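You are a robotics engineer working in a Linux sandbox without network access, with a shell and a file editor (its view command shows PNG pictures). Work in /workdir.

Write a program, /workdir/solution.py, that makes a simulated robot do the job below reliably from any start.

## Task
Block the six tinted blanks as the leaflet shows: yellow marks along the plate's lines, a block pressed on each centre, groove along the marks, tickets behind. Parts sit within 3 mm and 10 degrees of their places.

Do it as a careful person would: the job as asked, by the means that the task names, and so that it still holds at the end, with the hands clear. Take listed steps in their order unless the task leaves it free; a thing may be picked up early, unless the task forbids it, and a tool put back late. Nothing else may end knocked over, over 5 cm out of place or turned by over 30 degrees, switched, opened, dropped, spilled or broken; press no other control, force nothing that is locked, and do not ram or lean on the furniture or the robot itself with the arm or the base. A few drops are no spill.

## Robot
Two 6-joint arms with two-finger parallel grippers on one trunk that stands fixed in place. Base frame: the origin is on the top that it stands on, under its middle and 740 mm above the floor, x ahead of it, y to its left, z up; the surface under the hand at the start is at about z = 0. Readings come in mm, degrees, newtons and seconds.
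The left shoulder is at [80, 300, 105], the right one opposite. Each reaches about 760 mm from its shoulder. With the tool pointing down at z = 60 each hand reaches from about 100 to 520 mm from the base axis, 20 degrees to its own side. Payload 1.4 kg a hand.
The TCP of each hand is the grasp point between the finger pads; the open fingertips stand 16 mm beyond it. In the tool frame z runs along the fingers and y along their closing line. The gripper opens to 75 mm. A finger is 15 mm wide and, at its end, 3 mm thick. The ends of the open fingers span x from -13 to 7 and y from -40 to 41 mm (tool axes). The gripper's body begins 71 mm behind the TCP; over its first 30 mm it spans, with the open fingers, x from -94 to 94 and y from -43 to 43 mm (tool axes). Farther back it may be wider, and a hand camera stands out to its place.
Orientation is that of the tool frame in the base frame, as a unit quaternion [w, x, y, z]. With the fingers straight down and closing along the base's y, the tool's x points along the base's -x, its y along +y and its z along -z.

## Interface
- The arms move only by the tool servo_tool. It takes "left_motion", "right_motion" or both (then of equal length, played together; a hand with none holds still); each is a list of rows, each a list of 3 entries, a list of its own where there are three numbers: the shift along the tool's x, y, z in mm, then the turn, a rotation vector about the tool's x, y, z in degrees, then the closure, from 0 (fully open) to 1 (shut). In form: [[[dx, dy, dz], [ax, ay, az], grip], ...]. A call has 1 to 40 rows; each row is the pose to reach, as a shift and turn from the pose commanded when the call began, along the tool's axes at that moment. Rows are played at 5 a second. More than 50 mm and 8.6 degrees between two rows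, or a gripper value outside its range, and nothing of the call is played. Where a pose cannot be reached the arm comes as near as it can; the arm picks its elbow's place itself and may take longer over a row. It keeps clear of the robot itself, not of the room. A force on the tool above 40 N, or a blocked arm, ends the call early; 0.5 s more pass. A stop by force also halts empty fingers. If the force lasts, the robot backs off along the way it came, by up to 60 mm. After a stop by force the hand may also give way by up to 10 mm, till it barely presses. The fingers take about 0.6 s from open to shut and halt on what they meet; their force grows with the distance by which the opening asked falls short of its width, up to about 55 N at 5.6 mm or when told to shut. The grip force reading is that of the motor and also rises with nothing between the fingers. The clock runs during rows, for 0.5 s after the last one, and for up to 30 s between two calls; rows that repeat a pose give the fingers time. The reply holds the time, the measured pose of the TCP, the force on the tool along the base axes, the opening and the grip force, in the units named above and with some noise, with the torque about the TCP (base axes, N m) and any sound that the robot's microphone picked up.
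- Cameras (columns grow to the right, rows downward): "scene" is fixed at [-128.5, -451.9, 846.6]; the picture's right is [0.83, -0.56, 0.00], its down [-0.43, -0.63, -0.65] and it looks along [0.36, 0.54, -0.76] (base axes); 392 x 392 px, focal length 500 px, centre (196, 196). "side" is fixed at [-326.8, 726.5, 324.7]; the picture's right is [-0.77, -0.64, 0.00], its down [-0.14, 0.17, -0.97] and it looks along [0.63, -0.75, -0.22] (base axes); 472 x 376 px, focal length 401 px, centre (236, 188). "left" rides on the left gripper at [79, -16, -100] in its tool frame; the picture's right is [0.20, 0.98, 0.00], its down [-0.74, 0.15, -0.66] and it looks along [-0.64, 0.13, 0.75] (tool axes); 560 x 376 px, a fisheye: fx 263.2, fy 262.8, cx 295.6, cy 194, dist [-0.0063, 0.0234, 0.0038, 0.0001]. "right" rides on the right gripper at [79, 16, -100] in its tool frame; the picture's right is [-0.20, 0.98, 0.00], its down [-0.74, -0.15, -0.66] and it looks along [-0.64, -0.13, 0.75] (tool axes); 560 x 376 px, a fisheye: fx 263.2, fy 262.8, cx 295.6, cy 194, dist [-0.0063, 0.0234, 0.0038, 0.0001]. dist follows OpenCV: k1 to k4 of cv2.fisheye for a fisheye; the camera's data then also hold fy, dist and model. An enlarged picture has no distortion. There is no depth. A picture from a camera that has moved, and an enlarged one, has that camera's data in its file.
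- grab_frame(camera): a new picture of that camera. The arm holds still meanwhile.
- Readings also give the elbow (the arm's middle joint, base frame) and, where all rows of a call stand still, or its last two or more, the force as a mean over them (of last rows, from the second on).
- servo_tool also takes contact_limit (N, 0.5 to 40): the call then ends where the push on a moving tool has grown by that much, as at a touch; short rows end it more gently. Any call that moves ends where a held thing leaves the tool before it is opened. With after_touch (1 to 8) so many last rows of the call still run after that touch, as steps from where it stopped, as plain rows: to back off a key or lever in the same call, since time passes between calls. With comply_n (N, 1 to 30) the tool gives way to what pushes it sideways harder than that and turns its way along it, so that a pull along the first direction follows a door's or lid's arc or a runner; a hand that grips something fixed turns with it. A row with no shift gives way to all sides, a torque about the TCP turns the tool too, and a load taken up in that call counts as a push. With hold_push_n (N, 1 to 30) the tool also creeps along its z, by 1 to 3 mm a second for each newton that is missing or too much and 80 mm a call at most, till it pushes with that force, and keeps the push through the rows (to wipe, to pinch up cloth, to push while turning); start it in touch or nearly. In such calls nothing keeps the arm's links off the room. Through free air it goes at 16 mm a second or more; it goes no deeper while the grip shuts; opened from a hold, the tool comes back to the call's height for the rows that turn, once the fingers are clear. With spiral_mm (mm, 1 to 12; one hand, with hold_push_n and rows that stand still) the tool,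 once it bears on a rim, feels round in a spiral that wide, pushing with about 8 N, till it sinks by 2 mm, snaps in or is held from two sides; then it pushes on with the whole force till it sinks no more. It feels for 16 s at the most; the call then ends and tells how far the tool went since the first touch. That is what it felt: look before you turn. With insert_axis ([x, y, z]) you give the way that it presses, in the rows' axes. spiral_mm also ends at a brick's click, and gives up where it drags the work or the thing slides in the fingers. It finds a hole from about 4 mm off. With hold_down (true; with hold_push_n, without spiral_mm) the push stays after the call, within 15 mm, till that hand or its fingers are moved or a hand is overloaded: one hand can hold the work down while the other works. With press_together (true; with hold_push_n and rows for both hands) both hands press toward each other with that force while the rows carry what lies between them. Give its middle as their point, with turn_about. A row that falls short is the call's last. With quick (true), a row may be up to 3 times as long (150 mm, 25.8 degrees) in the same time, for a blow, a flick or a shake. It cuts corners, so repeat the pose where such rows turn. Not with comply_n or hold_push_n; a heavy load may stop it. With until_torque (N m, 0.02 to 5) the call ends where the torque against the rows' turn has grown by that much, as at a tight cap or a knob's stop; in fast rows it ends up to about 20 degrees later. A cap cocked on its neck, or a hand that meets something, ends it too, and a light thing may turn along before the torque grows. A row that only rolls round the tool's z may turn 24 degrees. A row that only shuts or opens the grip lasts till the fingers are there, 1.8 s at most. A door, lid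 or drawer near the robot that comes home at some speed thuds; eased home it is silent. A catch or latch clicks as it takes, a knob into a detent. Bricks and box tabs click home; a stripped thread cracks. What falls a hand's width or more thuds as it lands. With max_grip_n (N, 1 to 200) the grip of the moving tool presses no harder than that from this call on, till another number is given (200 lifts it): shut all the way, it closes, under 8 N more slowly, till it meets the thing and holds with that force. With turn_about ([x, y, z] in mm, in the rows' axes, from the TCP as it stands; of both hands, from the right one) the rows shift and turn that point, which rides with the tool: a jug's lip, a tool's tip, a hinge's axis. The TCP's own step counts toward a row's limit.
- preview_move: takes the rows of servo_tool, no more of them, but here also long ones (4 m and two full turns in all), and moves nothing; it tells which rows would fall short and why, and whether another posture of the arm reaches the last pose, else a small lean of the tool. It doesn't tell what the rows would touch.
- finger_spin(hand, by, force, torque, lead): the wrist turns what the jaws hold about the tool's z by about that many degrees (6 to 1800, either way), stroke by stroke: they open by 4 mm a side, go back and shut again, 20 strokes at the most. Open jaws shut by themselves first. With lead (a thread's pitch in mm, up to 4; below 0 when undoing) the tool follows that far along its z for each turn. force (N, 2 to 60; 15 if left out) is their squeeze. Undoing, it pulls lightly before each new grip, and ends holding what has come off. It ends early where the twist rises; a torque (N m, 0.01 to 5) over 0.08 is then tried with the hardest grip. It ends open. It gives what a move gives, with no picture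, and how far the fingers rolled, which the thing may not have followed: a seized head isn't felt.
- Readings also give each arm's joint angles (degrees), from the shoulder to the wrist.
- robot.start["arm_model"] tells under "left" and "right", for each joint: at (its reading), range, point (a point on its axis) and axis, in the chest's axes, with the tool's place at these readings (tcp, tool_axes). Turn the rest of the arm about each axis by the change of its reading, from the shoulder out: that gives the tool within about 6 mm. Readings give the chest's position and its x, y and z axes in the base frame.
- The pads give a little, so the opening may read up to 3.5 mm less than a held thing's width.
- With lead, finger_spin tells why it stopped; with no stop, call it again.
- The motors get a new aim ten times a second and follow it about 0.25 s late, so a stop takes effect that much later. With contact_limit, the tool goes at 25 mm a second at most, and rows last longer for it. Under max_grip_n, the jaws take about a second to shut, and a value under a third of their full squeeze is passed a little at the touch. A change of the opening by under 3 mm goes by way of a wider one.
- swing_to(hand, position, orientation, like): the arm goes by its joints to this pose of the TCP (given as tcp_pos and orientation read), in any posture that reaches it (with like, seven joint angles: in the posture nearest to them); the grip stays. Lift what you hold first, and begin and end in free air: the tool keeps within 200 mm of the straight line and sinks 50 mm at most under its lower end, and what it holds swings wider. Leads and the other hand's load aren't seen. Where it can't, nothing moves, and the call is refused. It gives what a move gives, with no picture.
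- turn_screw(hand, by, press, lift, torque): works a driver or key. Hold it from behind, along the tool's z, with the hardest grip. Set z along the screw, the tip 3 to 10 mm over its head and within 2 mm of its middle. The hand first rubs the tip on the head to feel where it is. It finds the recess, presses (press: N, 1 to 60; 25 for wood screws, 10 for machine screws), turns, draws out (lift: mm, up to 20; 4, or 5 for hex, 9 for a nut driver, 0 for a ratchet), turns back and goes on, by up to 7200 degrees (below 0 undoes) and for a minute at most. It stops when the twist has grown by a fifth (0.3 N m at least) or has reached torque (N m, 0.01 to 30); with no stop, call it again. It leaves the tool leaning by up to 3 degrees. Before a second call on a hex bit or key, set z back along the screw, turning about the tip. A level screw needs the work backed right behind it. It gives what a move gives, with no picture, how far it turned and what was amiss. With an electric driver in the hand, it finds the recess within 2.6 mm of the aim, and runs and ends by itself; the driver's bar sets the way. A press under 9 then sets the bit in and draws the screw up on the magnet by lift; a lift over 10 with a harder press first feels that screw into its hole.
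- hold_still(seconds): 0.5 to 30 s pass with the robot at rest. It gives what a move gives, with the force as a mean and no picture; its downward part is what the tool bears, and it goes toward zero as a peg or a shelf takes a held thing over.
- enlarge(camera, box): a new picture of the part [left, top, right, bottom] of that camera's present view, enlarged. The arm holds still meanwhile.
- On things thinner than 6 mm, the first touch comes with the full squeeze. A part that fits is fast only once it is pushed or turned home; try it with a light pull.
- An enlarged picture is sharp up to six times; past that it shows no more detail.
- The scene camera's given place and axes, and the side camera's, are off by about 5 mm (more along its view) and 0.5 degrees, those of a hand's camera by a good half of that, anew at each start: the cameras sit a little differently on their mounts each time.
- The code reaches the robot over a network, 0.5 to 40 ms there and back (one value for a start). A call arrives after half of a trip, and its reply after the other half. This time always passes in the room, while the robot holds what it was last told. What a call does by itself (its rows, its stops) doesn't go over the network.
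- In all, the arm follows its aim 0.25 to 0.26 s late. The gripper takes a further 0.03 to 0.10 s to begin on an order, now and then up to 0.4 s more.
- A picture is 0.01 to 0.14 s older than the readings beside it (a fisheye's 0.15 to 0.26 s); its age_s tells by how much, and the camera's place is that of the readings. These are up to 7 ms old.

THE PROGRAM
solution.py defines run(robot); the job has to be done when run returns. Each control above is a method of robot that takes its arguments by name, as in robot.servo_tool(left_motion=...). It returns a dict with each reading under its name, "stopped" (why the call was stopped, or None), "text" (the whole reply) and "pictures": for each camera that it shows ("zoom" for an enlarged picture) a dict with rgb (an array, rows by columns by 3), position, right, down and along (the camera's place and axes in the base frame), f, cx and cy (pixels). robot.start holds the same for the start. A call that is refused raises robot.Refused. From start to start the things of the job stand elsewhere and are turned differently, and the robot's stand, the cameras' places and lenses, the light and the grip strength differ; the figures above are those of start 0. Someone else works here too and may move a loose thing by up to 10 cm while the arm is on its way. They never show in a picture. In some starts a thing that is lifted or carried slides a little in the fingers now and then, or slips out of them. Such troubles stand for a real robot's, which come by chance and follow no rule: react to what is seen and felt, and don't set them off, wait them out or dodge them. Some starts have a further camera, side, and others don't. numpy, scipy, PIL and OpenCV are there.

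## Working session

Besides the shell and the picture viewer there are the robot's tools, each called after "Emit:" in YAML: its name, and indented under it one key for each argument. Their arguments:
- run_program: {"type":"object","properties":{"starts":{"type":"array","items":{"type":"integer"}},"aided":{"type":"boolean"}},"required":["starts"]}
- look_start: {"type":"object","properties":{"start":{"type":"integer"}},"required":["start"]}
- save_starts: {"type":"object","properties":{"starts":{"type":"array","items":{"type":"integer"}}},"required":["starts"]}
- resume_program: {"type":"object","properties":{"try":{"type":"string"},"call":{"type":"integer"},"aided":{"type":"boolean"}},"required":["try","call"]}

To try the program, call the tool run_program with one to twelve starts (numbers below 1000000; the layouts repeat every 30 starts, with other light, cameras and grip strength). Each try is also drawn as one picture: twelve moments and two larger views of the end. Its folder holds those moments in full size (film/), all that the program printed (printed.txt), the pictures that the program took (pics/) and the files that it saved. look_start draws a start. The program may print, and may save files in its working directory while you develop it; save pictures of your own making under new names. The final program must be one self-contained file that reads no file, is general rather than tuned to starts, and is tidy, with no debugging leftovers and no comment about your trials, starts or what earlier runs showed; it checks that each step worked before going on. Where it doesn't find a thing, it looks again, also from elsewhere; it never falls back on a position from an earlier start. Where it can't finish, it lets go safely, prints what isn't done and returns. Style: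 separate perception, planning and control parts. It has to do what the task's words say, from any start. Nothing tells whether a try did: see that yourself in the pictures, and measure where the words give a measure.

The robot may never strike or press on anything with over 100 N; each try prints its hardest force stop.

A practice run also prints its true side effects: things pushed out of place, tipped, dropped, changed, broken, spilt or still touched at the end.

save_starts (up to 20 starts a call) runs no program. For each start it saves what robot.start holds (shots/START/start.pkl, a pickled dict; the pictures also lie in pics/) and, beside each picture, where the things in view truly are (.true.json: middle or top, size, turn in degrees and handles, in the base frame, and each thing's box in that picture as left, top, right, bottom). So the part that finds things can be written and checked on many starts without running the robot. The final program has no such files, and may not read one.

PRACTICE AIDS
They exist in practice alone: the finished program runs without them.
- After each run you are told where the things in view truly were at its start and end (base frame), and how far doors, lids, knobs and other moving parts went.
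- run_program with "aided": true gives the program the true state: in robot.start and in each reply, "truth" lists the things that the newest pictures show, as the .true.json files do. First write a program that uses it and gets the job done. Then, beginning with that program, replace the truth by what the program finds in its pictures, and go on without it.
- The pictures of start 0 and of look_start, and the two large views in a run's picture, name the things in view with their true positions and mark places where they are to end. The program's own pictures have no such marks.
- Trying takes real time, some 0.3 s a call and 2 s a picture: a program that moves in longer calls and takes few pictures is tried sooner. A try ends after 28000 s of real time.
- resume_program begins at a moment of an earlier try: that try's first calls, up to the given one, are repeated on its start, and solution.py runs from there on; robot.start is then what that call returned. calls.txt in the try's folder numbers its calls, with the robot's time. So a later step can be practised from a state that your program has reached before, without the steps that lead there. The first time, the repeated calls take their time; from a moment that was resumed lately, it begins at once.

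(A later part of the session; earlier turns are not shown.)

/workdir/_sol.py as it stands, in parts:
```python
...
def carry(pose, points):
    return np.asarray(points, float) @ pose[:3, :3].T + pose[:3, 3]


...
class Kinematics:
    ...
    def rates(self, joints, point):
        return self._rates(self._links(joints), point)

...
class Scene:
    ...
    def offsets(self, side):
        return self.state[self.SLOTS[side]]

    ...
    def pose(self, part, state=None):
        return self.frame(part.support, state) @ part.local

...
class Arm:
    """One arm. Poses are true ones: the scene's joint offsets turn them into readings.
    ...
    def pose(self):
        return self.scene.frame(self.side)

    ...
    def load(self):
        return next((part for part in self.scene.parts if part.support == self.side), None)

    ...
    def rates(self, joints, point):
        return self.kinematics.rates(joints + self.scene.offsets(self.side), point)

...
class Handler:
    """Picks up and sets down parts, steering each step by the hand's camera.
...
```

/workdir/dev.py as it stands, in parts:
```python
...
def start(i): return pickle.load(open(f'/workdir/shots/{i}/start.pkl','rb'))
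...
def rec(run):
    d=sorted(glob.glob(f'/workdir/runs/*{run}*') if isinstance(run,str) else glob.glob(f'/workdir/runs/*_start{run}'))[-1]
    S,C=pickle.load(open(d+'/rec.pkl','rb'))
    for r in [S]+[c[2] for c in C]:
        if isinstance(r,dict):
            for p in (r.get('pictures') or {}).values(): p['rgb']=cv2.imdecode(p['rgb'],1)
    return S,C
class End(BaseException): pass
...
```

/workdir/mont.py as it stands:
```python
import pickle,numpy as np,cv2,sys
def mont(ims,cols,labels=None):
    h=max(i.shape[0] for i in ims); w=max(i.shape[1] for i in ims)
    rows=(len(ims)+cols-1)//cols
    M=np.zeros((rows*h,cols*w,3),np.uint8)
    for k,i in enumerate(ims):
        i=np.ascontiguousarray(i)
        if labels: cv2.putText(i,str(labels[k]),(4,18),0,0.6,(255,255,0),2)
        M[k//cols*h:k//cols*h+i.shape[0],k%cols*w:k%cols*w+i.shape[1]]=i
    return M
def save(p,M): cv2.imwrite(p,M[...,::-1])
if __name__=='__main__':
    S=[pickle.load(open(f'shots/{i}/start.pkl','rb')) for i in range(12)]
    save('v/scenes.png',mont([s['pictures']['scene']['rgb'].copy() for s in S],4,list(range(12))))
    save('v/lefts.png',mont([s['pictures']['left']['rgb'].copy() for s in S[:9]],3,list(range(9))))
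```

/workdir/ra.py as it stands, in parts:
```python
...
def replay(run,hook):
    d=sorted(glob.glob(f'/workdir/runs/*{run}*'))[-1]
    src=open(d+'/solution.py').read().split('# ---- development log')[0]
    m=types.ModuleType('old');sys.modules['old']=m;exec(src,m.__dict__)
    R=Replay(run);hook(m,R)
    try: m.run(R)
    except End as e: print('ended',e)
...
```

```bash
cd /workdir; cat src/70_job.py devlog.py devwrap.py; cat sm.py rp.py b1.py zs.py ra2.py
```

```text
# ======================================================================================
# The job
# ======================================================================================

@dataclass(eq=False)
class Place:
    """Where a part is to end, in the plate's frame. A block's place lies on a blank's."""

    name: str
    kind: str
    colour: str
    local: np.ndarray
    base: object = None
    tries: int = 0


def leaflet_steps():
    """The places, in the leaflet's order: blanks, red blocks, blue blocks, tickets."""
    blanks, blocks = [], []
    for (colour, x), row in zip(ROWS.items(), ("front", "back")):
        seats = [Place(f"the {row} {tint} blank", "blank", tint, flat(x, y, 90, PLATE_SEAT_TOP))
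                 for tint, y in COLUMNS.items()]
        blanks += seats
        blocks.append([Place(f"the block on {seat.name}", "block", colour, shift(z=BLANK_TOP) @ seat.local, seat)
                       for seat in seats])
    tickets = [Place(f"the {tint} ticket", "ticket", tint, flat(SLOT_X, y, -90, PLATE_TOP))
               for tint, y in COLUMNS.items()]
    return [blanks, *blocks, tickets]


class Job:
    TRIES, ROUNDS = 5, 3     # for each place, and for the whole job
    AROUND = [(0, 0), (90, 0), (-80, 0), (0, 120), (0, -120)]
    SWEEP = list(itertools.product((250, 430), range(-300, 501, 200)))

    def __init__(self, robot):
        self.scene = Scene()
        self.left, self.right = self.arms = [Arm(robot, side, self.scene) for side in ("left", "right")]
        self.eyes = Eyes(robot, self.scene)
        self.handler = Handler(self.scene, self.eyes)
        self.steps = leaflet_steps()
        self.active, self.rough = None, {}

    # ---- looking round

    def middle(self, name):
        """The middle (x, y) of a fixture, as well as it is known."""
        frame = self.scene.frame(name) if name in self.scene.fixtures else flat(*self.rough[name])
        return carry(frame, FIXTURES[name].middle)[:2]

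    def engage(self, arm):
        """Parks the other arm before this one goes to work."""
        if arm is not self.active:
            if arm is self.left:
                self.right.travel(parking(self.right, self.middle("right board")[1] - 45))
            else:
                self.left.travel(parking(self.left, self.middle("plate")[1] + 80))
            self.active = arm

    def overlook(self, point, away, swing=0, first=None):
        """Brings a hand's camera over a point and gives its arm, or None if neither gets there."""
        for arm in sorted(self.arms, key=lambda arm: arm is not (first or self.active)):
            pose = viewpoint(arm, np.r_[point[:2], PLATE_TOP], away, swing)
            if pose is not None:
                self.engage(arm)
                arm.travel(pose)
                return arm
        return None

    def find_fixtures(self):
        """Spots the plate and the boards from afar, then makes sure of each from close by."""
        self.rough = spot_fixtures(self.eyes.fixed_view("scene"))
        for name, first in (("plate", self.left), ("left board", self.left), ("right board", self.right)):
            middles = [self.middle(name)]
            if name != "plate":
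                middles.append(carry(self.scene.frame("plate"), (*BESIDE[name], 0))[:2])
            for point in [middle + offset for offset in self.AROUND for middle in middles] + self.SWEEP:
                arm = self.overlook(point, 330, first=first)
                if arm and self.eyes.find_fixture(arm, name, point):
                    break
            else:
                raise Setback(f"the {name} cannot be found")
            if name != "plate":
                self.eyes.discover(self.eyes.look(arm), arm, self.middle(name), 170)

    def take_stock(self, *hints):
        """Looks from one place after another, first near the hints, until every part is known."""
        middles = [self.middle(name) for name in self.scene.fixtures]
        views = [(centre + offset, swing) for group in (hints, middles)
                 for offset, swing in zip(self.AROUND, (0, 0, 0, 30, -30)) for centre in group]
        for point, swing in views:
            if not self.scene.missing():
                return
            arm = self.overlook(point, 260, swing)
            if arm:
                self.eyes.discover(self.eyes.look(arm), arm, point, 170)

    def inspect(self):
        """Looks over the plate once more, and forgets the parts that do not show where they were."""
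        for y in COLUMNS.values():
            point = carry(self.scene.frame("plate"), (30, y, 0))
            arm = self.overlook(point, 200)
            if arm:
                view = self.eyes.look(arm)
                for part in [part for part in self.scene.parts
                             if part.support == "plate" and abs(part.local[1, 3] - y) < 40]:
                    if not self.eyes.measure(self.eyes.close_on(view, arm, [part]), part):
                        self.scene.parts.remove(part)
        self.take_stock(self.middle("plate"))

    # ---- what is where

    def occupants(self, place):
        """The parts that stand on a place, well or badly."""
        pose, room = self.scene.frame("plate") @ place.local, 2 * BLANK_RADIUS if place.kind == "blank" else 30
        return [part for part in self.scene.all_of(place.kind)
                if part.support not in self.scene.arms and distance(self.scene.pose(part), pose) < room]

    def holder(self, place):
        """The part that fills a place as the leaflet asks, or None."""
        for part in self.occupants(place):
            if part.colour == place.colour and (not place.base or self.holder(place.base)):
                miss = inverse(self.goal(place)) @ self.scene.pose(part)
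                period = 360 if part.kind == "ticket" else 180
                if np.linalg.norm(miss[:3, 3]) < 2.7 and abs(wrap(yaw_of(miss), period)) < 8:
                    return part
        return None

    def goal(self, place):
        if place.base:
            return self.scene.pose(self.occupants(place.base)[0]) @ shift(z=BLANK_TOP)
        return self.scene.frame("plate") @ place.local

    def is_stuck(self, part):
        """Whether a block and a blank, one of them this part, are glued together."""
        partner = {"blank": "block", "block": "blank"}.get(part.kind)
        return any(distance(self.scene.pose(part), self.scene.pose(other)) < BLANK_RADIUS
                   for other in self.scene.all_of(partner))

    def undone(self):
        return [place for step in self.steps for place in step if not self.holder(place)]

    # ---- doing it

    def next_move(self, step):
        """The part, place and plan to go on with in a step, or None."""
        def plan(part, place):
            if part.colour != place.colour or any(other is not part for other in self.occupants(place)):
                return None
            return plan_transfer(self.scene, part, self.goal(place), self.arms,
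                                 self.occupants(place.base) if place.base else [])

        holders = [self.holder(place) for place in step]
        places = [place for place, holder in zip(step, holders) if not holder and place.tries < self.TRIES
                  and (not place.base or self.holder(place.base))]
        parts = [part for part in self.scene.all_of(step[0].kind) if part not in holders and not self.is_stuck(part)]
        plans = [[plan(part, place) for place in places] for part in parts]
        costs = np.array([[plan.cost ** 2 if plan else 1e6 for plan in row] for row in plans])
        moves = [(parts[i], places[j], plans[i][j])
                 for i, j in zip(*linear_sum_assignment(costs.reshape(len(parts), len(places)))) if plans[i][j]]
        return min(moves, key=lambda move: move[2].cost + 5 * (move[2].arm is not self.active), default=None)

    def transfer(self, part, place, plan):
        """Takes a part to its place. After a setback it frees the hand and finds the part anew."""
        arm, support, local = plan.arm, part.support, part.local

        def origin():
            return self.scene.frame(support) @ local

        place.tries += 1
        self.engage(arm)
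        try:
            self.handler.pick(part, plan)
            self.handler.place(arm, lambda: self.goal(place) @ plan.flip, place.base and self.holder(place.base))
        except Setback as setback:
            print(f"Trying again for {place.name}: {setback}")
            doubtful = {part, setback.part or part}
            hints = [self.scene.pose(other)[:2, 3] for other in doubtful]
            if arm.load and self.handler.holds(arm, part):
                self.handler.put_back(arm, origin)
                hints.append(origin()[:2, 3])
            else:
                self.handler.withdraw(arm, part)
            self.scene.parts = [other for other in self.scene.parts if other not in doubtful]
            self.take_stock(*hints)

    def work(self):
        for _ in range(self.ROUNDS):
            try:
                self.find_fixtures()
                self.take_stock()
                while move := next(filter(None, map(self.next_move, self.steps)), None):
                    self.transfer(*move)
                self.inspect()
                if not any(map(self.next_move, self.steps)):
                    return
            except Setback as setback:
                print(f"Starting over: {setback}")
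                self.let_go()

    def let_go(self):
        """Lowers whatever is still held onto what lies under it, and leaves it there."""
        arm = self.active
        if arm and arm.load:
            part, pose = arm.load, self.scene.pose(arm.load)
            drop = max(0.0, pose[2, 3] - self.scene.floors(pose[None, :2, 3])[0])
            self.scene.parts.remove(part)
            with suppress(Setback):
                arm.move(shift(z=-drop) @ arm.pose, pace=0.2, free=False)
            with suppress(Setback):
                self.handler.withdraw(arm, part)

    def finish(self):
        if self.active:
            with suppress(Setback):
                self.active.travel(parking(self.active, -1000 * self.active.sign))
        for place in self.undone():
            print(f"Not done: {place.name}")


def run(robot):
    job = Job(robot)
    job.work()
    job.finish()


# ---- development log
_LOG=[]
def _tilt(p): return np.degrees(np.arccos(np.clip(p[2,2],-1,1)))
def _f(v,n=1): return '['+' '.join(f'{x:.{n}f}' for x in np.ravel(v))+']'
def _log(*a): _LOG.append(' '.join(map(str,a)))
def _wrap(cls,name,after=None,before=None):
    f=getattr(cls,name)
    def g(self,*a,**k):
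        if before: before(self,*a,**k)
        try: r=f(self,*a,**k)
        except Setback as e:
            if not getattr(e,'seen',0): _log(f'!! setback #{_ncall()}',e); e.seen=1
            raise
        if after: after(self,r,*a,**k)
        return r
    setattr(cls,name,g)
_G={'goal':None,'fit':None,'al':'','grip':None}
def _ncall():
    r=_G['robot']; return len(r.calls) if 'calls' in r.__dict__ else r.i
_wrap(Eyes,'__init__',lambda s,r,robot,sc:_G.update(robot=robot))
_wrap(Tracer,'polish',lambda s,r,*a:_G.update(fit=r))
_wrap(View,'trace',lambda s,r,*a:_G.update(share=r[1],best=max(_G.get('best',0),r[1])))
_wrap(Scene,'align',lambda s,r,arm,p,*a:_G.update(al=f"al {_G['fit'].share:.2f}") or (r or _log(f'  #{_ncall()} align failed',_G['al'])))
_wrap(Scene,'anchor',lambda s,r,n,pl,*a:_log('anchor',f'#{_ncall()}',n,r,_G['al'],_f(pl,0),_f(s.state[s.SLOTS[n]])))
def _meas(s,r,v,part):
    P=s.scene.pose(part);t=f"   #{_ncall()} {_G['al']} {part.kind} {_G['best']:.2f}"+(f" d{_f(_G['fit'].state)}" if np.abs(_G['fit'].state[:3]).max()>1.5 or not r else "")
    try:
        if part.support in s.scene.arms and _G['goal']:
            a=s.scene.arms[part.support];t+=f" miss{_f(untwist(inverse(_G['goal']())@P))} F{_f(a.force,0)}"
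        elif part.support in s.scene.arms: t+=f" w{s.scene.arms[part.support].opening} held{_f(carry(part.local,(0,0,HANDLING[part.kind].contact)))}"
        elif _G['grip'] is not None:
            a=_G['arm'];t+=f" hand{_f(np.r_[(a.pose-P@_G['grip'])[:3,3],untwist(inverse(P@_G['grip'])@a.pose)[3:]])}"
        elif part is not _G.get('part') and _G['goal']:
            if r and np.abs(_G['fit'].state[:3]).max()<1.5 and _G['share']>.7: return
        elif _G['goal']: t+=f" AT{_f(untwist(inverse(_G['goal']())@P)[[0,1,5]])}"
    except Exception as e: t+=repr(e)
    _log(t)
_wrap(Eyes,'measure',_meas,lambda *a:_G.update(best=0))
_wrap(Eyes,'identify',lambda s,r,v,a,k,c,m,g:_log('  id',f'#{_ncall()}',k,_f(g[0][:3,3],0),f"{s.scene.parts[-1].colour} {s.scene.parts[-1].redness:.2f}" if r else 'NO',f"{_G['best']:.2f}"),lambda *a:_G.update(best=0))
_wrap(Eyes,'calibrate',lambda s,r,a,p:_log('cal',a.side,a.calibrated,_f(_G['fit'].state),f"{_G['fit'].share:.2f}"))
_wrap(Handler,'pick',lambda s,r,p,pl:_G.update(grip=None),lambda s,p,pl:(_G.update(goal=None,grip=pl.grip,arm=pl.arm,part=p),_log(f"PICK #{_ncall()}",p,pl.arm.side,f"lean {180-_tilt(pl.grip):.0f} cost {pl.cost:.1f}",_f(s.scene.pose(p)[:3,3],0),'sag',_f(pl.arm.sag),'fr',_f(pl.arm.friction))))
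_wrap(Arm,'poise',lambda s,r,*a:_log('    poise',_f(s.joints,0)))
_wrap(Handler,'place',lambda s,r,*a:_G.update(goal=None),lambda s,a,g,*b:_G.update(goal=g,grip=None))
_wrap(Arm,'aim')
_wrap(Eyes,'follow')
_wrap(Arm,'push',lambda s,r,f,*a,**k:f and _log(f'  #{_ncall()} push',round(f),_f(s.force)))
def _nb(s,p,pt,w,*h): _G['nb']=(_ncall(),s.misaim(p,pt))
_wrap(Arm,'nudge',lambda s,r,p,pt,w,*h:_log(f"    nudge {_ncall()-_G['nb'][0]}x",_f(_G['nb'][1][3:]),'->',_f(s.misaim(p,pt)[3:])),_nb)
_wrap(Handler,'put_back',None,lambda s,a,o:_log(f'PUT BACK #{_ncall()}'))
_wrap(Job,'inspect',None,lambda s:(_G.update(goal=None,grip=None),_log(f'INSPECT #{_ncall()}')))
_wrap(Job,'take_stock',None,lambda s,*h:(_G.update(goal=None,grip=None),s.scene.missing() and _log(f'STOCK #{_ncall()}',s.scene.missing(),_f(h,0))))
_wrap(Job,'finish',lambda s,r:_log('END',f'#{_ncall()}',[p.name for p in s.undone()],*[f"\n  {p} {p.support} {_f(np.r_[p.local[:3,3],yaw_of(p.local)])}" for p in s.scene.parts]))
for _n in ('pick','place','steer','insert','press'): _wrap(Handler,_n)
_wrap(Eyes,'look')


# ---- development wrapper
import pickle as _pk, traceback as _tb, time as _tm
class _Rec:
    def __init__(s, robot):
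        s._r=robot; s.start=robot.start; s.Refused=robot.Refused; s.calls=[]; s.notes=[]
    def __getattr__(s, name):
        f=getattr(s._r,name)
        def g(**kw):
            try: r=f(**kw)
            except s.Refused as e:
                s.calls.append((name,kw,('refused',str(e)))); raise
            s.calls.append((name,kw,r)); return r
        return g
_run=run
def run(robot):
    np.set_printoptions(precision=2,suppress=True,linewidth=200)
    rec=_Rec(robot)
    try: _run(rec)
    except Exception: print(_tb.format_exc()[-1200:])
    def pack(r):
        if not isinstance(r,dict): return r
        r=dict(r)
        if r.get('pictures'): r['pictures']={k:{**p,'rgb':cv2.imencode('.png',np.asarray(p['rgb']))[1]} for k,p in r['pictures'].items()}
        return r
    open("log.txt","w").write("\n".join(_LOG)+"\n")
    _pk.dump((pack(robot.start),[(n,k,pack(r)) for n,k,r in rec.calls]),open('rec.pkl','wb'))
# sm.py prefix : one summary per run
import glob,re,sys,numpy as np
for d in sorted(glob.glob(f'/workdir/runs/{sys.argv[1]}*')):
    try: L=open(d+'/log.txt').read().split('\n')
    except OSError: continue
    at={'blank':[],'block':[]};sh={}
    for l in L:
        m=re.search(r'al ([\d.]+) (blank|block|ticket) ([\d.]+)',l)
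        if m:
            sh.setdefault('al',[]).append(float(m[1]));sh.setdefault(m[2],[]).append(float(m[3]))
            a=re.search(r'AT\[(.*?)\]',l)
            if a and m[2] in at: v=list(map(float,a[1].split()));at[m[2]].append(f'{np.hypot(*v[:2]):.1f}')
    taps=sum(int(m[1]) for l in L if (m:=re.search(r'nudge (\d+)x',l)))
    print(d.split('/')[-1],'taps',taps,'min',*[f'{k} {min(v):.2f}' for k,v in sh.items()],'| blank',*at['blank'],'| block',*at['block'])
    for l in L:
        if l.startswith(('!!','STOCK','PUT')) or 'failed' in l or ' False' in l: print('    ',l[:150])
# replay a run with the source it was made with, capturing every measure()
import glob,sys,types,pickle,cv2,numpy as np
from dev import rec,Replay,End,draw
def capture(run,cache=True):
    import os
    d=sorted(glob.glob(f'/workdir/runs/*{run}*'))[-1]
    fn=d+'/cap.pkl'
    if cache and os.path.exists(fn): return pickle.load(open(fn,'rb'))
    src=open(d+'/solution.py').read().split('# ---- development log')[0]
    m=types.ModuleType('old');sys.modules['old']=m;exec(src,m.__dict__)
    R=Replay(run);out=[]
    f=m.Eyes.measure
    def g(s,v,p,*a,**k):
        before=s.scene.pose(p);r=f(s,v,p,*a,**k)
        arm=min(s.scene.arms.values(),key=lambda a:np.linalg.norm(a.pose[:3,3]-v.eye))
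        out.append(dict(i=R.i,kind=p.kind,colour=p.colour,support=p.support,before=before,after=s.scene.pose(p),cam=v.pose,white=v.picture.white,ok=r,hand=arm.pose,opening=arm.opening,side=arm.side,mount=arm.mount,joints=arm.joints,offsets=s.scene.offsets(arm.side).copy(),
          plate=s.scene.frame('plate'),fixtures={n:s.scene.frame(n) for n in s.scene.fixtures},solids=[('self' if o is p else o if isinstance(o,str) else str(o),x.planes.astype('f4'),x.wire[:0]) for o,x in v.solids]))
        return r
    m.Eyes.measure=g
    try: m.run(R)
    except (End,Exception) as e: print('replay ended',repr(e))
    pickle.dump(out,open(fn,'wb'));return out
if __name__=='__main__': print(len(capture(sys.argv[1],False)))
from dev import *
import _sol
from rp import capture
def cases(run):
    S,C=rec(run)
    for c in capture(run):
        pic=Picture(C[c['i']-1][2]['pictures']['zoom'],c['white'])
        part=object()
        v=View(pic,c['cam'],[(part if o=='self' else o,Solid(p,w)) for o,p,w in c['solids']])
        m={'blank':BLANK,'ticket':TICKET}.get(c['kind']) or BLOCKS[c['colour']]
        yield c,v,m,part
last={}
_p=Tracer.polish
def P(s,st): last['fit']=_p(s,st);last['t']=s;return last['fit']
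Tracer.polish=P
def show(c,v,m,part,s=1):
    held=c['support'] in('left','right')
    pose,share=v.trace(m,c['before'],np.array((HELD_SPREADS if held else STANDING_SPREADS)[c['kind']]),part)
    f=last['fit'];e=last['t'].place(f.state)
    return draw(v.picture,e,f.found,s),share,[round(f.found[e.channel==ch].mean(),2) for ch in np.unique(e.channel)]
if __name__=='__main__':
    want=[int(a) for a in sys.argv[2:]];ims=[];L=[]
    for c,v,m,part in cases(sys.argv[1]):
        if c['i'] in want:
            im,share,g=show(c,v,m,part);ims.append(cv2.resize(im,(440,440),interpolation=cv2.INTER_AREA));L.append(f"{c['i']} {g}".replace('np.float64',''))
    save('v/b1.png',mont(ims,3,L))
# zs.py run call...  : shows the pictures of those calls
from dev import *
S,C=rec(sys.argv[1]);ims=[];L=[]
size=int(sys.argv[2])
for a in sys.argv[3:]:
    r=C[int(a)-1][2]
    for k,p in (r.get('pictures') or {}).items():
        im=p['rgb'];s=size/max(im.shape[:2]);ims.append(cv2.resize((255*(im/255.)**.7).astype(np.uint8),None,fx=s,fy=s,interpolation=cv2.INTER_AREA));L.append(a)
save('v/zs.png',mont(ims,min(len(ims),1320//size),L))
# ra2.py run first last : aims and joints per call
from ra import *
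np.set_printoptions(precision=2)
a,b=int(sys.argv[2]),int(sys.argv[3])
def hook(m,R):
    f=m.Arm.aim
    def g(s,aims,**k):
        j=s.joints;p=s.kinematics.forward(j)[:3,3];f(s,aims,**k)
        if a<=R.i<=b:
            if R.i==a or not hasattr(R,'p'): print('joints',j,'sag',s.sag,'fr',s.friction);R.p=1
            print(R.i,len(aims),'aim',(aims[1] if len(aims)==3 else aims[-1])-j,'moved',s.joints-j,(s.kinematics.forward(s.joints)[:3,3]-p).round(1),s.force.round(0))
        if R.i>b: raise End()
    m.Arm.aim=g
replay(sys.argv[1],hook)
```

```bash
cd /workdir; ls runs | tail -15; ls runs/020_start72; python3 sm.py 020 | cut -c1-170 | head -80; cat dev.py ra.py; df -h . | tail -1
```

```text
018_start2
019_start30
019_start33
019_start43
019_start58
020_start63
020_start64
020_start65
020_start66
020_start72
020_start73
020_start74
020_start84
020_start86
020_start88
calls.txt
film
film.png
log.txt
pics
printed.txt
rec.pkl
solution.py
020_start63 taps 233 min al 0.69 blank 0.53 block 0.69 ticket 0.71 | blank 0.8 0.8 0.7 0.3 0.7 0.4 | block 1.6 1.4 1.8 1.0 0.6 0.5
     !! setback #672 the green ticket could not be steered over its place
     PUT BACK #672
     !! setback #889 the green ticket does not go into its place
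     STOCK #893 ['ticket'] [454 -11 450 336]
020_start64 taps 106 min al 0.61 blank 0.48 block 0.68 ticket 0.69 | blank 0.7 2.9 1.0 1.0 0.7 1.9 1.2 | block 0.7 0.5 0.9 1.1 1.1 1.6
020_start65 taps 168 min al 0.66 blank 0.51 block 0.58 ticket 0.73 | blank 0.3 0.7 0.5 0.7 0.5 0.7 | block 1.4 0.7 1.8 0.5 0.5 2.0
020_start66 taps 101 min al 0.62 blank 0.48 block 0.65 ticket 0.65 | blank 0.9 0.7 1.8 1.4 0.9 1.2 | block 0.2 0.4 0.7 1.2 1.7 0.2
     STOCK #37 ['ticket'] []
020_start72 taps 280 min al 0.70 blank 0.48 block 0.60 ticket 0.63 | blank 0.4 1.1 0.9 0.5 0.9 0.8 | block 0.4 1.4 1.0 6.6 0.9 1.3
     STOCK #30 ['ticket'] []
     !! setback #615 the brown ticket could not be steered over its place
     PUT BACK #615
     STOCK #653 ['ticket'] [455 48 384 300]
     !! setback #756 the brown ticket could not be steered over its place
     PUT BACK #756
     STOCK #830 ['ticket'] [454 48 450 128]
020_start73 taps 91 min al 0.60 blank 0.52 block 0.69 ticket 0.73 | blank 1.3 0.3 1.3 0.9 1.1 1.0 | block 0.6 0.5 0.4 1.8 0.5 0.4
     !! setback #257 the left arm stopped: stopped in row 11 (left hand): the held thing left the tool; the commanded pose is now the measured one
     STOCK #259 ['block'] [283 397]
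020_start74 taps 461 min al 0.68 blank 0.43 block 0.70 ticket 0.44 | blank 0.1 1.0 1.1 1.0 0.8 1.2 | block 0.9 1.4 1.8 1.2 1.3 0.6
     STOCK #34 ['ticket'] []
     !! setback #474 the green ticket is not where it was
     STOCK #476 ['ticket'] [337 391]
     !! setback #526 the green ticket is not where it was
     PUT BACK #526
     !! setback #567 the green ticket is not where it was
     STOCK #571 ['ticket'] [342 311 337 391]
     !! setback #614 the green ticket is not where it was
     STOCK #616 ['ticket'] [337 391]
     !! setback #827 the green ticket does not go into its place
     PUT BACK #827
     !! setback #938 the green ticket does not go into its place
     STOCK #942 ['ticket'] [337 312 335 471]
     !! setback #1103 the grey ticket is not where it was
     PUT BACK #1103
     !! setback #1163 the grey ticket could not be steered over its place
     STOCK #1167 ['ticket'] [336 473 338 311]
     !! setback #1253 the grey ticket is not where it was
     PUT BACK #1253
     !! setback #1309 the grey ticket could not be steered over its place
     STOCK #1313 ['ticket'] [338 473 337 391]
     !! setback #1366 the green ticket is not where it was
     PUT BACK #1366
     !! setback #1391 the green ticket is not where it was
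     STOCK #1395 ['ticket'] [341 312 337 391]
     !! setback #1516 the grey ticket could not be steered over its place
     PUT BACK #1516
     STOCK #1548 ['ticket'] [337 474 314 640]
     !! setback #1648 the grey ticket could not be steered over its place
     PUT BACK #1648
     STOCK #1684 ['ticket'] [337 472 209 634]
020_start84 taps 335 min al 0.66 blank 0.38 block 0.54 ticket 0.64 | blank 0.9 0.9 1.1 0.9 0.2 0.2 | block 3.2 0.7 1.0 0.8 1.9 0.4
     !! setback #196 the green blank is not where it was
     STOCK #198 ['blank'] [438 207]
     !! setback #209 the green blank is not where it was
     STOCK #211 ['blank'] [439 207]
     !! setback #883 the green ticket could not be steered over its place
     PUT BACK #883
     !! setback #946 the green ticket could not be steered over its place
     STOCK #950 ['ticket'] [453 -57 463 271]
020_start86 taps 119 min al 0.61 blank 0.53 block 0.59 ticket 0.74 | blank 0.7 1.0 0.9 1.6 0.4 1.3 | block 0.8 0.4 1.9 1.2 1.7 0.7
     !! setback #360 the fingers missed the blue block
     STOCK #362 ['block'] [240 -174]
020_start88 taps 107 min al 0.67 blank 0.38 block 0.62 ticket 0.87 | blank 1.1 0.9 1.7 1.2 0.3 1.2 | block 1.0 0.8 0.3 0.7 0.1 0.1
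     !! setback #132 the green blank is not where it was
     STOCK #134 ['blank'] [443 244]
import glob,pickle,json,types,sys
def source(): return ''.join(open(f).read() for f in sorted(glob.glob('/workdir/src/*.py')))
open('/workdir/_sol.py','w').write(source())
import importlib; sys.dont_write_bytecode=True
from _sol import *
from mont import mont,save
np.set_printoptions(precision=2,suppress=True,linewidth=200)
def start(i): return pickle.load(open(f'/workdir/shots/{i}/start.pkl','rb'))
def truth(i): return json.load(open(f'/workdir/shots/{i}/pics/000_scene.true.json'))['things']
def draw(pic,edges,found=None,s=1,im=None):
    if im is None: im=cv2.resize((255*np.clip(pic.rgb/255,0,1)**.8).astype(np.uint8),None,fx=s,fy=s,interpolation=cv2.INTER_CUBIC)
    for k,p in enumerate(pic.project(edges.point)):
        if np.isfinite(p).all() and abs(p).max()<3000: cv2.circle(im,tuple(int(round(v)) for v in ((p+.5)*s-.5)*16),15,(0,255,255) if found is None or found[k] else (255,0,255),-1,cv2.LINE_AA,4)
    return im
def readpose(r,h):
    q=r[h+'_orientation'];T=shift(*r[h+'_tcp_pos']);T[:3,:3]=Rotation.from_quat([*q[1:],q[0]]).as_matrix();return T
def rec(run):
    d=sorted(glob.glob(f'/workdir/runs/*{run}*') if isinstance(run,str) else glob.glob(f'/workdir/runs/*_start{run}'))[-1]
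    S,C=pickle.load(open(d+'/rec.pkl','rb'))
    for r in [S]+[c[2] for c in C]:
        if isinstance(r,dict):
            for p in (r.get('pictures') or {}).values(): p['rgb']=cv2.imdecode(p['rgb'],1)
    return S,C
class End(BaseException): pass
class Replay:
    class Refused(Exception): pass
    def __init__(s,run): s.start,s.C=rec(run);s.i=0
    def __getattr__(s,name):
        def g(**kw):
            if s.i>=len(s.C) or s.C[s.i][0]!=name: raise End(s.i,name)
            s.i+=1;r=s.C[s.i-1][2]
            if isinstance(r,tuple): raise s.Refused(r[1])
            return r
        return g
# ra.py run call : replay with own source up to a call; prints the aims of that call; saves the scene state
import glob,sys,types,pickle,numpy as np
from dev import Replay,End
np.set_printoptions(precision=1,suppress=True,linewidth=200)
def replay(run,hook):
    d=sorted(glob.glob(f'/workdir/runs/*{run}*'))[-1]
    src=open(d+'/solution.py').read().split('# ---- development log')[0]
    m=types.ModuleType('old');sys.modules['old']=m;exec(src,m.__dict__)
    R=Replay(run);hook(m,R)
    try: m.run(R)
    except End as e: print('ended',e)
if __name__=='__main__':
    want=[int(a) for a in sys.argv[2:]]
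    def hook(m,R):
        f=m.Arm.aim
        def g(s,aims,**k):
            if R.i+1 in want:
                print('call',R.i+1,'offsets',s.scene.offsets(s.side),'sag',s.sag,'joints',s.joints)
                for a in aims: print(a,s.kinematics.forward(a)[:3,3])
                if R.i+1==max(want): raise End()
            f(s,aims,**k)
        m.Arm.aim=g
    replay(sys.argv[1],hook)
/dev/vda        252G  6.5G   75G   8% /
```

```bash
cd /workdir; grep -n "" runs/020_start72/log.txt | awk -F: '{print}' | grep -B14 -A6 "AT\[-4.3" | cut -c1-170
```

```text
169:   #378 al 0.94 block 0.84 hand[-0.8 3.8 -1.5 -0.9 -0.4 -0.5]
170:    nudge 2x [-4.1 -0.5 -0.2] -> [0.6 0.0 -0.3]
171:   #383 al 0.95 block 0.83 hand[-0.2 1.4 -3.1 0.1 0.0 -0.6]
172:    nudge 8x [-1.3 -0.2 -0.4] -> [3.2 -1.5 -0.4]
173:   #394 al 0.92 block 0.78 hand[0.8 -3.8 1.5 1.5 0.6 0.0]
174:    nudge 1x [3.9 0.7 -0.1] -> [0.5 0.3 -0.1]
175:   #398 al 0.92 block 0.80 hand[0.3 -0.2 0.1 0.6 0.5 0.1]
176:   #402 al 0.92 block 0.76 w13.4 held[0.2 -0.2 10.3]
177:   #405 al 0.86 block 0.90 miss[-2.2 -2.2 35.2 -0.1 0.6 -0.2] F[1 -0 1]
178:    poise [21 27 86 65 86 68]
179:   #408 al 0.86 block 0.90 miss[-1.4 -1.7 12.3 -1.4 0.8 -0.2] F[3 -3 1]
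180:    nudge 1x [-0.1 0.6 0.1] -> [-0.3 0.1 0.1]
181:   #411 al 0.79 block 0.93 miss[-0.1 -2.2 12.2 -1.6 0.7 -0.1] F[-3 2 -1]
182:  #413 push 24 [0.7 -0.4 21.5]
183:   #418 al 0.85 block 0.68 d[-4.3 -5.0 0.0 0.0 -0.0 -1.1] AT[-4.3 -5.0 -1.1]
184:PICK #419 blue block right lean 0 cost 1.9 [236 -227 9] sag [-0.0 -0.3 -0.2 0.0 0.1 0.0] fr [0.3 0.7 0.4 0.5 0.4 0.4]
185:   #422 al 0.83 block 0.94 hand[3.7 -0.8 29.4 -0.8 0.2 0.9]
186:   #426 al 0.89 block 0.94 hand[0.3 -0.9 0.4 0.0 0.1 0.1]
187:   #430 al 0.92 block 0.98 w13.4 held[1.0 0.1 12.0]
188:   #435 al 0.84 block 0.98 miss[-2.2 -5.8 24.6 -0.1 -0.3 -0.2] F[1 0 0]
189:    poise [43 32 78 71 90 -110]
```

```bash
cd /workdir; timeout 550 python3 ra2.py 020_start72 405 417 | cut -c1-200; python3 zs.py 020_start72 440 411 418 410 417
```

```text
406 5 aim [ 0.07 -2.42  7.6  -7.94  1.01  0.65] moved [ 0.02 -1.42  6.93 -7.06  0.39  0.23] [ -1.4   1.5 -21.7] [ 3. -3.  1.]
409 3 aim [ 0.08  0.01 -0.18  0.12  1.07  0.03] moved [ 0.04  0.03  0.07 -0.02  0.25  0.03] [-0.1  0.5 -0.7] [-3.  2. -1.]
412 6 aim [ 0.08  3.32 -0.18  0.12  0.01  0.03] moved [ 0.03  2.13  0.04 -0.22  0.01 -0.04] [ -1.1   0.3 -13.6] [-2.  0.  2.]
413 14 aim [ 0.08  6.01  3.64 -2.2   6.89 -0.01] moved [ 0.15  0.44  0.1  -0.23  0.49  0.09] [ 0.1  0.4 -3.7] [ 1. -0. 22.]
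414 6 aim [ 0.08  0.01 -0.18  0.12  0.01  0.03] moved [ 0.06 -0.45 -0.14  0.26 -0.49  0.07] [-0.6 -1.7  3.9] [0. 0. 2.]
415 3 aim [ 0.08  0.01 -0.18  0.12  0.01  0.03] moved [-0.01  0.02 -0.1   0.17 -0.08 -0.12] [-0.3 -0.   0.4] [-3.  1. -1.]
416 3 aim [ 0.08 -1.69 -5.18  6.13  0.01  0.03] moved [ 0.06 -0.53 -4.37  5.14  0.08  0.05] [ 0.  -0.2 22.5] [-0. -0. -1.]
ended 
```

View /workdir/v/zs.png

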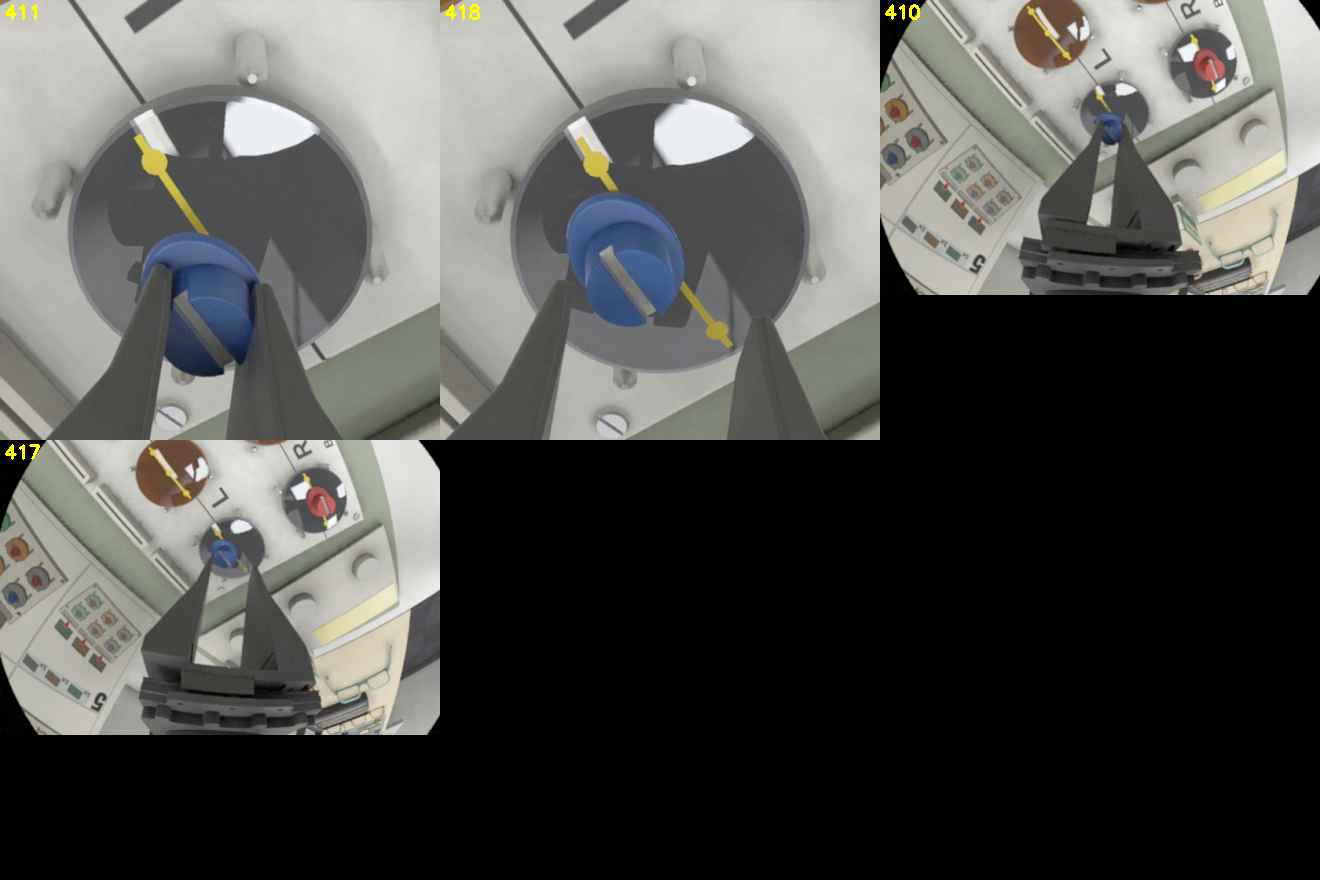

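```bash
cd /workdir; cat > tx.py <<'E'
# tx.py run first last : short raw replies
from dev import *
S,C=rec(sys.argv[1])
for i in range(int(sys.argv[2]),int(sys.argv[3])+1):
    n,k,r=C[i-1]
    if n!='servo_tool': continue
    s='left' if 'left_motion' in k else 'right'
    print(i,r['time'],r[s+'_tcp_pos'],r[s+'_joint angles'],r[s+'_grip_width'],r[s+'_gripper_force'],r[s+'_contact_force'],r[s+'_torque'],[ (a,b) for a,b in r.items() if not a.startswith(('left','right','chest')) and a not in('time','text','pictures') and b])
    if len(sys.argv)>4: print(np.array([a+b for a,b,c in k[s+'_motion']])[[0,1,2,-1]])
E
python3 tx.py 020_start72 405 416 1; python3 - <<'E'
import pickle
S=pickle.load(open('/workdir/shots/0/start.pkl','rb'));print(S['arm_model']['left'])
E
```

```text
406 425.8 [395.5, 112.2, 64.5] [21.3, 26.6, 0.0, 86.1, 64.9, 85.7, 67.9] 13.4 54.7 [3.3, -2.6, 0.7] [0.0, 0.09, -0.04] []
[[-0.23 -0.89 -2.14  1.37 -0.89 -0.48]
 [-0.8  -0.28  3.28  1.76 -1.18 -0.54]
 [-1.32  0.47  8.68  2.16 -1.47 -0.6 ]
 [-1.77  1.37 14.05  2.55 -1.76 -0.66]]
409 427.3 [395.4, 112.7, 63.8] [21.3, 26.7, 0.0, 86.1, 64.9, 85.9, 67.8] 13.4 55.0 [-3.3, 1.8, -0.7] [-0.02, -0.02, 0.03] []
[[ 2.09  0.46  2.17 -0.84  1.    0.36]
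 [-0.75  1.61  2.92 -1.24  0.02  0.37]
 [ 1.57  0.67  2.31 -0.92  0.82  0.36]
 [ 1.57  0.67  2.31 -0.92  0.82  0.36]]
412 429.4 [394.3, 113.0, 50.2] [21.3, 28.9, 0.0, 86.1, 64.8, 85.9, 67.8] 13.4 55.0 [-2.1, 0.4, 2.3] [0.07, -0.07, 0.02] []
[[ 0.16  1.74  8.74 -1.31  0.48 -0.09]
 [ 0.17  2.35 11.84 -1.77  0.67 -0.13]
 [ 0.19  2.98 14.93 -2.23  0.85 -0.16]
 [ 0.26  4.32 21.09 -3.15  1.23 -0.23]]
413 432.7 [394.4, 113.4, 46.5] [21.5, 29.3, 0.0, 86.3, 64.5, 86.4, 67.9] 13.4 54.4 [0.6, -0.1, 21.4] [-0.04, 0.03, 0.01] []
[[ -4.02   5.51  12.68  -2.07  -1.02  -0.06]
 [ -7.89  11.47  25.04  -4.14  -2.04  -0.07]
 [-11.6   17.84  37.09  -6.21  -3.06  -0.04]
 [-15.17  24.62  48.79  -8.28  -4.07   0.04]]
414 434.4 [393.8, 111.7, 50.4] [21.5, 28.9, 0.0, 86.1, 64.7, 86.0, 67.9] 13.4 54.8 [-0.6, 0.5, 2.4] [0.04, -0.03, -0.01] []
[[  2.39  -5.38 -13.66   2.26   0.8   -0.06]
 [  4.95 -10.24 -27.63   4.53   1.6   -0.07]
 [  7.69 -14.57 -41.89   6.79   2.4   -0.02]
 [ 10.6  -18.35 -56.4    9.05   3.2    0.07]]
415 435.6 [393.5, 111.7, 50.8] [21.5, 28.8, 0.0, 86.0, 64.9, 85.9, 67.9] 28.5 0.1 [-2.6, 0.7, -1.1] [0.03, -0.05, -0.03] []
[[ 1.87 -0.82 -3.78  0.48  0.33  0.01]
 [ 1.87 -0.82 -3.78  0.48  0.33  0.01]
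 [ 1.87 -0.82 -3.78  0.48  0.33  0.01]
 [ 1.87 -0.82 -3.78  0.48  0.33  0.01]]
416 436.7 [393.5, 111.5, 73.3] [21.6, 28.3, 0.0, 81.7, 70.1, 85.9, 67.9] 28.5 0.0 [-0.5, -0.5, -1.4] [-0.01, -0.08, -0.04] []
[[  1.41  -0.67 -20.55   0.6   -0.15   0.15]
 [  2.35  -0.7  -33.05   0.6   -0.15   0.15]
 [  2.35  -0.7  -33.05   0.6   -0.15   0.15]
 [  2.35  -0.7  -33.05   0.6   -0.15   0.15]]
{'at': [0.52, 25.06, 0.0, 76.12, 79.43, 89.42, 0.8], 'range': [[-148.0, 173.0], [-88.0, 118.0], [0.0, 0.0], [2.0, 175.0], [-88.0, 88.0], [2.0, 178.0], [-118.0, 118.0]], 'point': [[60.0, 300.0, -40.9], [80.0, 299.8, 0.0], [80.0, 299.8, 0.0], [191.8, 298.8, 239.2], [443.8, 296.5, 250.6], [482.5, 296.2, 176.1], [442.6, 296.2, 141.3]], 'axis': [[0.0, 0.0, -1.0], [0.0091, 1.0, 0.0], [0.0, 0.0, 0.0], [0.0091, 1.0, 0.0], [0.0091, 1.0, 0.0], [0.9999, -0.0091, -0.0105], [0.0106, 0.01, 0.9999]], 'slides': [False, False, False, False, False, False, False], 'tcp': [397.2, 294.7, 10.8], 'tool_axes': [[-0.9999, -0.0048, 0.0107], [-0.0049, 0.9999, -0.01], [-0.0106, -0.01, -0.9999]]}
```

```bash
cd /workdir; sed -n 160,169p runs/020_start72/log.txt | cut -c1-200; cat > ra3.py <<'E'
# ra3.py run : the push's wind-up and the offsets at each press
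from ra import *
np.set_printoptions(precision=2)
def hook(m,R):
    f=m.Arm.push
    def g(s,force,point,**k):
        if force:
            j=s.joints;lev=s.rates(s.joints,m.carry(s.pose,point))[:,2]
            print(R.i+1,s.side,'off',s.scene.offsets(s.side),'z',s.pose[:3,2],'pt',point,'lever',lev.round(0),end=' ')
        f(s,force,point,**k)
        if force: print('moved',s.joints-j,flush=True)
    m.Arm.push=g
    f2=m.Handler.pick
    def g2(s,part,plan):
        if part.kind=='ticket': raise End()
        f2(s,part,plan)
    m.Handler.pick=g2
replay(sys.argv[1],hook)
E
timeout 560 python3 ra3.py 020_start72 > /tmp/a72 & timeout 560 python3 ra3.py 020_start84 > /tmp/a84; wait; cat /tmp/a72 /tmp/a84
```

```text
   #357 al 0.96 block 0.74 miss[0.8 6.1 25.2 0.4 -0.4 0.5] F[0 -0 1]
    poise [49 29 81 66 90 110]
   #360 al 0.93 block 0.74 miss[-3.2 1.2 11.8 -1.1 1.5 -0.1] F[3 -2 0]
    nudge 3x [-0.2 2.8 0.1] -> [-0.3 -0.1 0.1]
   #365 al 0.94 block 0.75 miss[-0.7 -1.0 10.7 -2.0 0.6 -0.0] F[2 -4 1]
  #367 push 24 [0.1 -0.5 21.0]
   #372 al 0.91 block 0.60 AT[0.3 -1.0 -5.5]
PICK #372 blue block left lean 5 cost 2.7 [193 -205 9] sag [0.0 -0.0 -0.3 0.3 0.0 -0.0] fr [0.1 0.8 0.5 0.6 0.5 0.2]
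   #375 al 0.94 block 0.83 hand[0.8 1.3 21.9 -0.1 -0.5 -2.3]
   #378 al 0.94 block 0.84 hand[-0.8 3.8 -1.5 -0.9 -0.4 -0.5]
301 left off [-1.46  0.06  0.48  1.86  0.45 -1.64] z [-0.02  0.   -1.  ] pt [ 0.43 -0.02 21.61] lever [  -0. -283. -227.   15.   41.    1.] moved [ 0.16  0.35  0.16 -0.25 -0.52  0.01]
338 left off [-1.59  0.39  0.3   1.97  0.41 -1.7 ] z [-0.02  0.01 -1.  ] pt [ 0.02  0.1  22.8 ] lever [  -0. -338. -226.   21.   38.    1.] moved [ 0.18  0.48  0.01 -0.1  -0.41  0.18]
367 left off [-1.52  0.05  0.88  1.48  0.67 -1.78] z [ 0.02  0.02 -1.  ] pt [ 0.35  0.26 20.65] lever [  -0. -398. -262.  -13.  -37.    0.] moved [ 0.06  0.33  0.51  0.04  0.27 -0.04]
413 left off [-1.62 -0.15  0.5   1.31  0.29 -1.99] z [-0.04 -0.05 -1.  ] pt [-0.49  0.32 20.4 ] lever [  -0. -350. -223.   24.  -52.    0.] moved [ 0.15  0.44  0.1  -0.23  0.49  0.09]
453 right off [ 1.5  -0.55  0.83 -2.28 -0.67  1.92] z [-0.   -0.02 -1.  ] pt [ 0.75 -0.27 22.05] lever [   0. -404. -261.  -11.   44.    1.] moved [ 0.02  0.26  0.24  0.24 -0.48  0.01]
497 right off [ 1.08 -0.37  0.56 -2.18 -0.79  1.56] z [-0.03  0.09 -1.  ] pt [-0.45 -0.16 22.3 ] lever [   0. -457. -277.  -25.  -57.   -0.] moved [-0.06  0.1   0.76  0.16  0.64 -0.09]
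ended 
Trying again for the front green blank: the green blank is not where it was
Trying again for the front green blank: the green blank is not where it was
314 left off [ 0.62  0.04  0.21 -0.52 -1.06  1.5 ] z [ 0.01  0.   -1.  ] pt [-1.42  0.14 22.16] lever [  -0. -345. -216.   32.   29.   -0.] moved [ 0.16  0.37 -0.05  0.11 -0.39  0.08]
353 left off [ 0.75 -0.12  0.23 -0.64 -1.08  1.36] z [ 0.01 -0.01 -1.  ] pt [-0.23 -0.02 22.55] lever [  -0. -295. -212.   32.   26.   -1.] moved [-0.03  0.18  0.16 -0.13 -0.35 -0.03]
393 left off [ 0.82  0.3  -0.03 -0.22 -1.02  1.51] z [-0.02 -0.   -1.  ] pt [ 1.52  0.19 21.19] lever [  -0. -408. -262.  -11.   41.    0.] moved [ 0.04  0.58  0.51  0.12 -0.45 -0.08]
431 left off [ 0.82 -0.08 -0.15 -0.16 -0.91  1.38] z [ 0.21 -0.37 -0.9 ] pt [ 6.64  0.14 23.28] lever [  -0. -364. -300.  -57.  -17.   -0.] moved [ 0.03  0.37  0.39  0.42  0.29 -0.13]
478 right off [-1.43 -0.2   0.81  1.73 -0.16 -1.58] z [ 0.01  0.01 -1.  ] pt [ 0.84 -0.37 20.39] lever [   0. -389. -263.  -15.  -43.    0.] moved [ 0.05  0.31  0.71 -0.16  0.3  -0.12]
509 right off [-1.19 -0.2   1.53  1.19  0.32 -1.22] z [ 0.07 -0.03 -1.  ] pt [-0.79 -0.   21.37] lever [   0. -443. -274.  -23.   53.    0.] moved [ 0.1   0.04  1.21 -0.45 -0.73 -0.08]
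ended 
```

```bash
cd /workdir; (python3 rp.py 020_start72; python3 rp.py 020_start63) > /tmp/rp1 2>&1 & (python3 rp.py 020_start74) > /tmp/rp2 2>&1 & sleep 420; cat /tmp/rp1 /tmp/rp2; free -m; ls -la runs/020_start7[24]
```

```text
Trying again for the brown ticket: the brown ticket could not be steered over its place
Trying again for the brown ticket: the brown ticket could not be steered over its place
Not done: the block on the back grey blank
211
Trying again for the green ticket: the green ticket could not be steered over its place
235
Trying again for the green ticket: the green ticket is not where it was
Trying again for the green ticket: the green ticket is not where it was
Trying again for the green ticket: the green ticket is not where it was
Trying again for the green ticket: the green ticket does not go into its place
Trying again for the grey ticket: the grey ticket is not where it was
Trying again for the grey ticket: the grey ticket is not where it was
Trying again for the green ticket: the green ticket is not where it was
Trying again for the grey ticket: the grey ticket could not be steered over its place
Trying again for the grey ticket: the grey ticket could not be steered over its place
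Not done: the brown ticket
Not done: the green ticket
290
               total        used        free      shared  buff/cache   available
Mem:            3984         332        3335          13         549        3651
Swap:              0           0           0
runs/020_start72:
total 169068
drwxr-xr-x  4 agent agent      4096 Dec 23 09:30 .
drwxr-xr-x 38 agent agent      4096 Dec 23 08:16 ..
-rw-r--r--  1 agent agent     21795 Jan  1  1970 calls.txt
-rw-r--r--  1 agent agent   4855864 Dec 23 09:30 cap.pkl
drwxr-xr-x  2 agent agent      4096 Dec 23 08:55 film
-rw-r--r--  1 agent agent   1245320 Jan  1  1970 film.png
-rw-r--r--  1 agent agent     21430 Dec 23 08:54 log.txt
drwxr-xr-x  2 agent agent     36864 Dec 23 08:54 pics
-rw-r--r--  1 agent agent       219 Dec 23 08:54 printed.txt
-rw-r--r--  1 agent agent 166811824 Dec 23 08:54 rec.pkl
-rw-r--r--  1 agent agent     92353 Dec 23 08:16 solution.py

runs/020_start74:
total 370152
drwxr-xr-x  4 agent agent      4096 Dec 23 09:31 .
drwxr-xr-x 38 agent agent      4096 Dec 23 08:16 ..
-rw-r--r--  1 agent agent     38133 Jan  1  1970 calls.txt
-rw-r--r--  1 agent agent   6518677 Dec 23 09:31 cap.pkl
drwxr-xr-x  2 agent agent      4096 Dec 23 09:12 film
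-rw-r--r--  1 agent agent   1137079 Jan  1  1970 film.png
-rw-r--r--  1 agent agent     42654 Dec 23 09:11 log.txt
drwxr-xr-x  2 agent agent     69632 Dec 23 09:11 pics
-rw-r--r--  1 agent agent       733 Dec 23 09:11 printed.txt
-rw-r--r--  1 agent agent 371098131 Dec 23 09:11 rec.pkl
-rw-r--r--  1 agent agent     92353 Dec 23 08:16 solution.py
```

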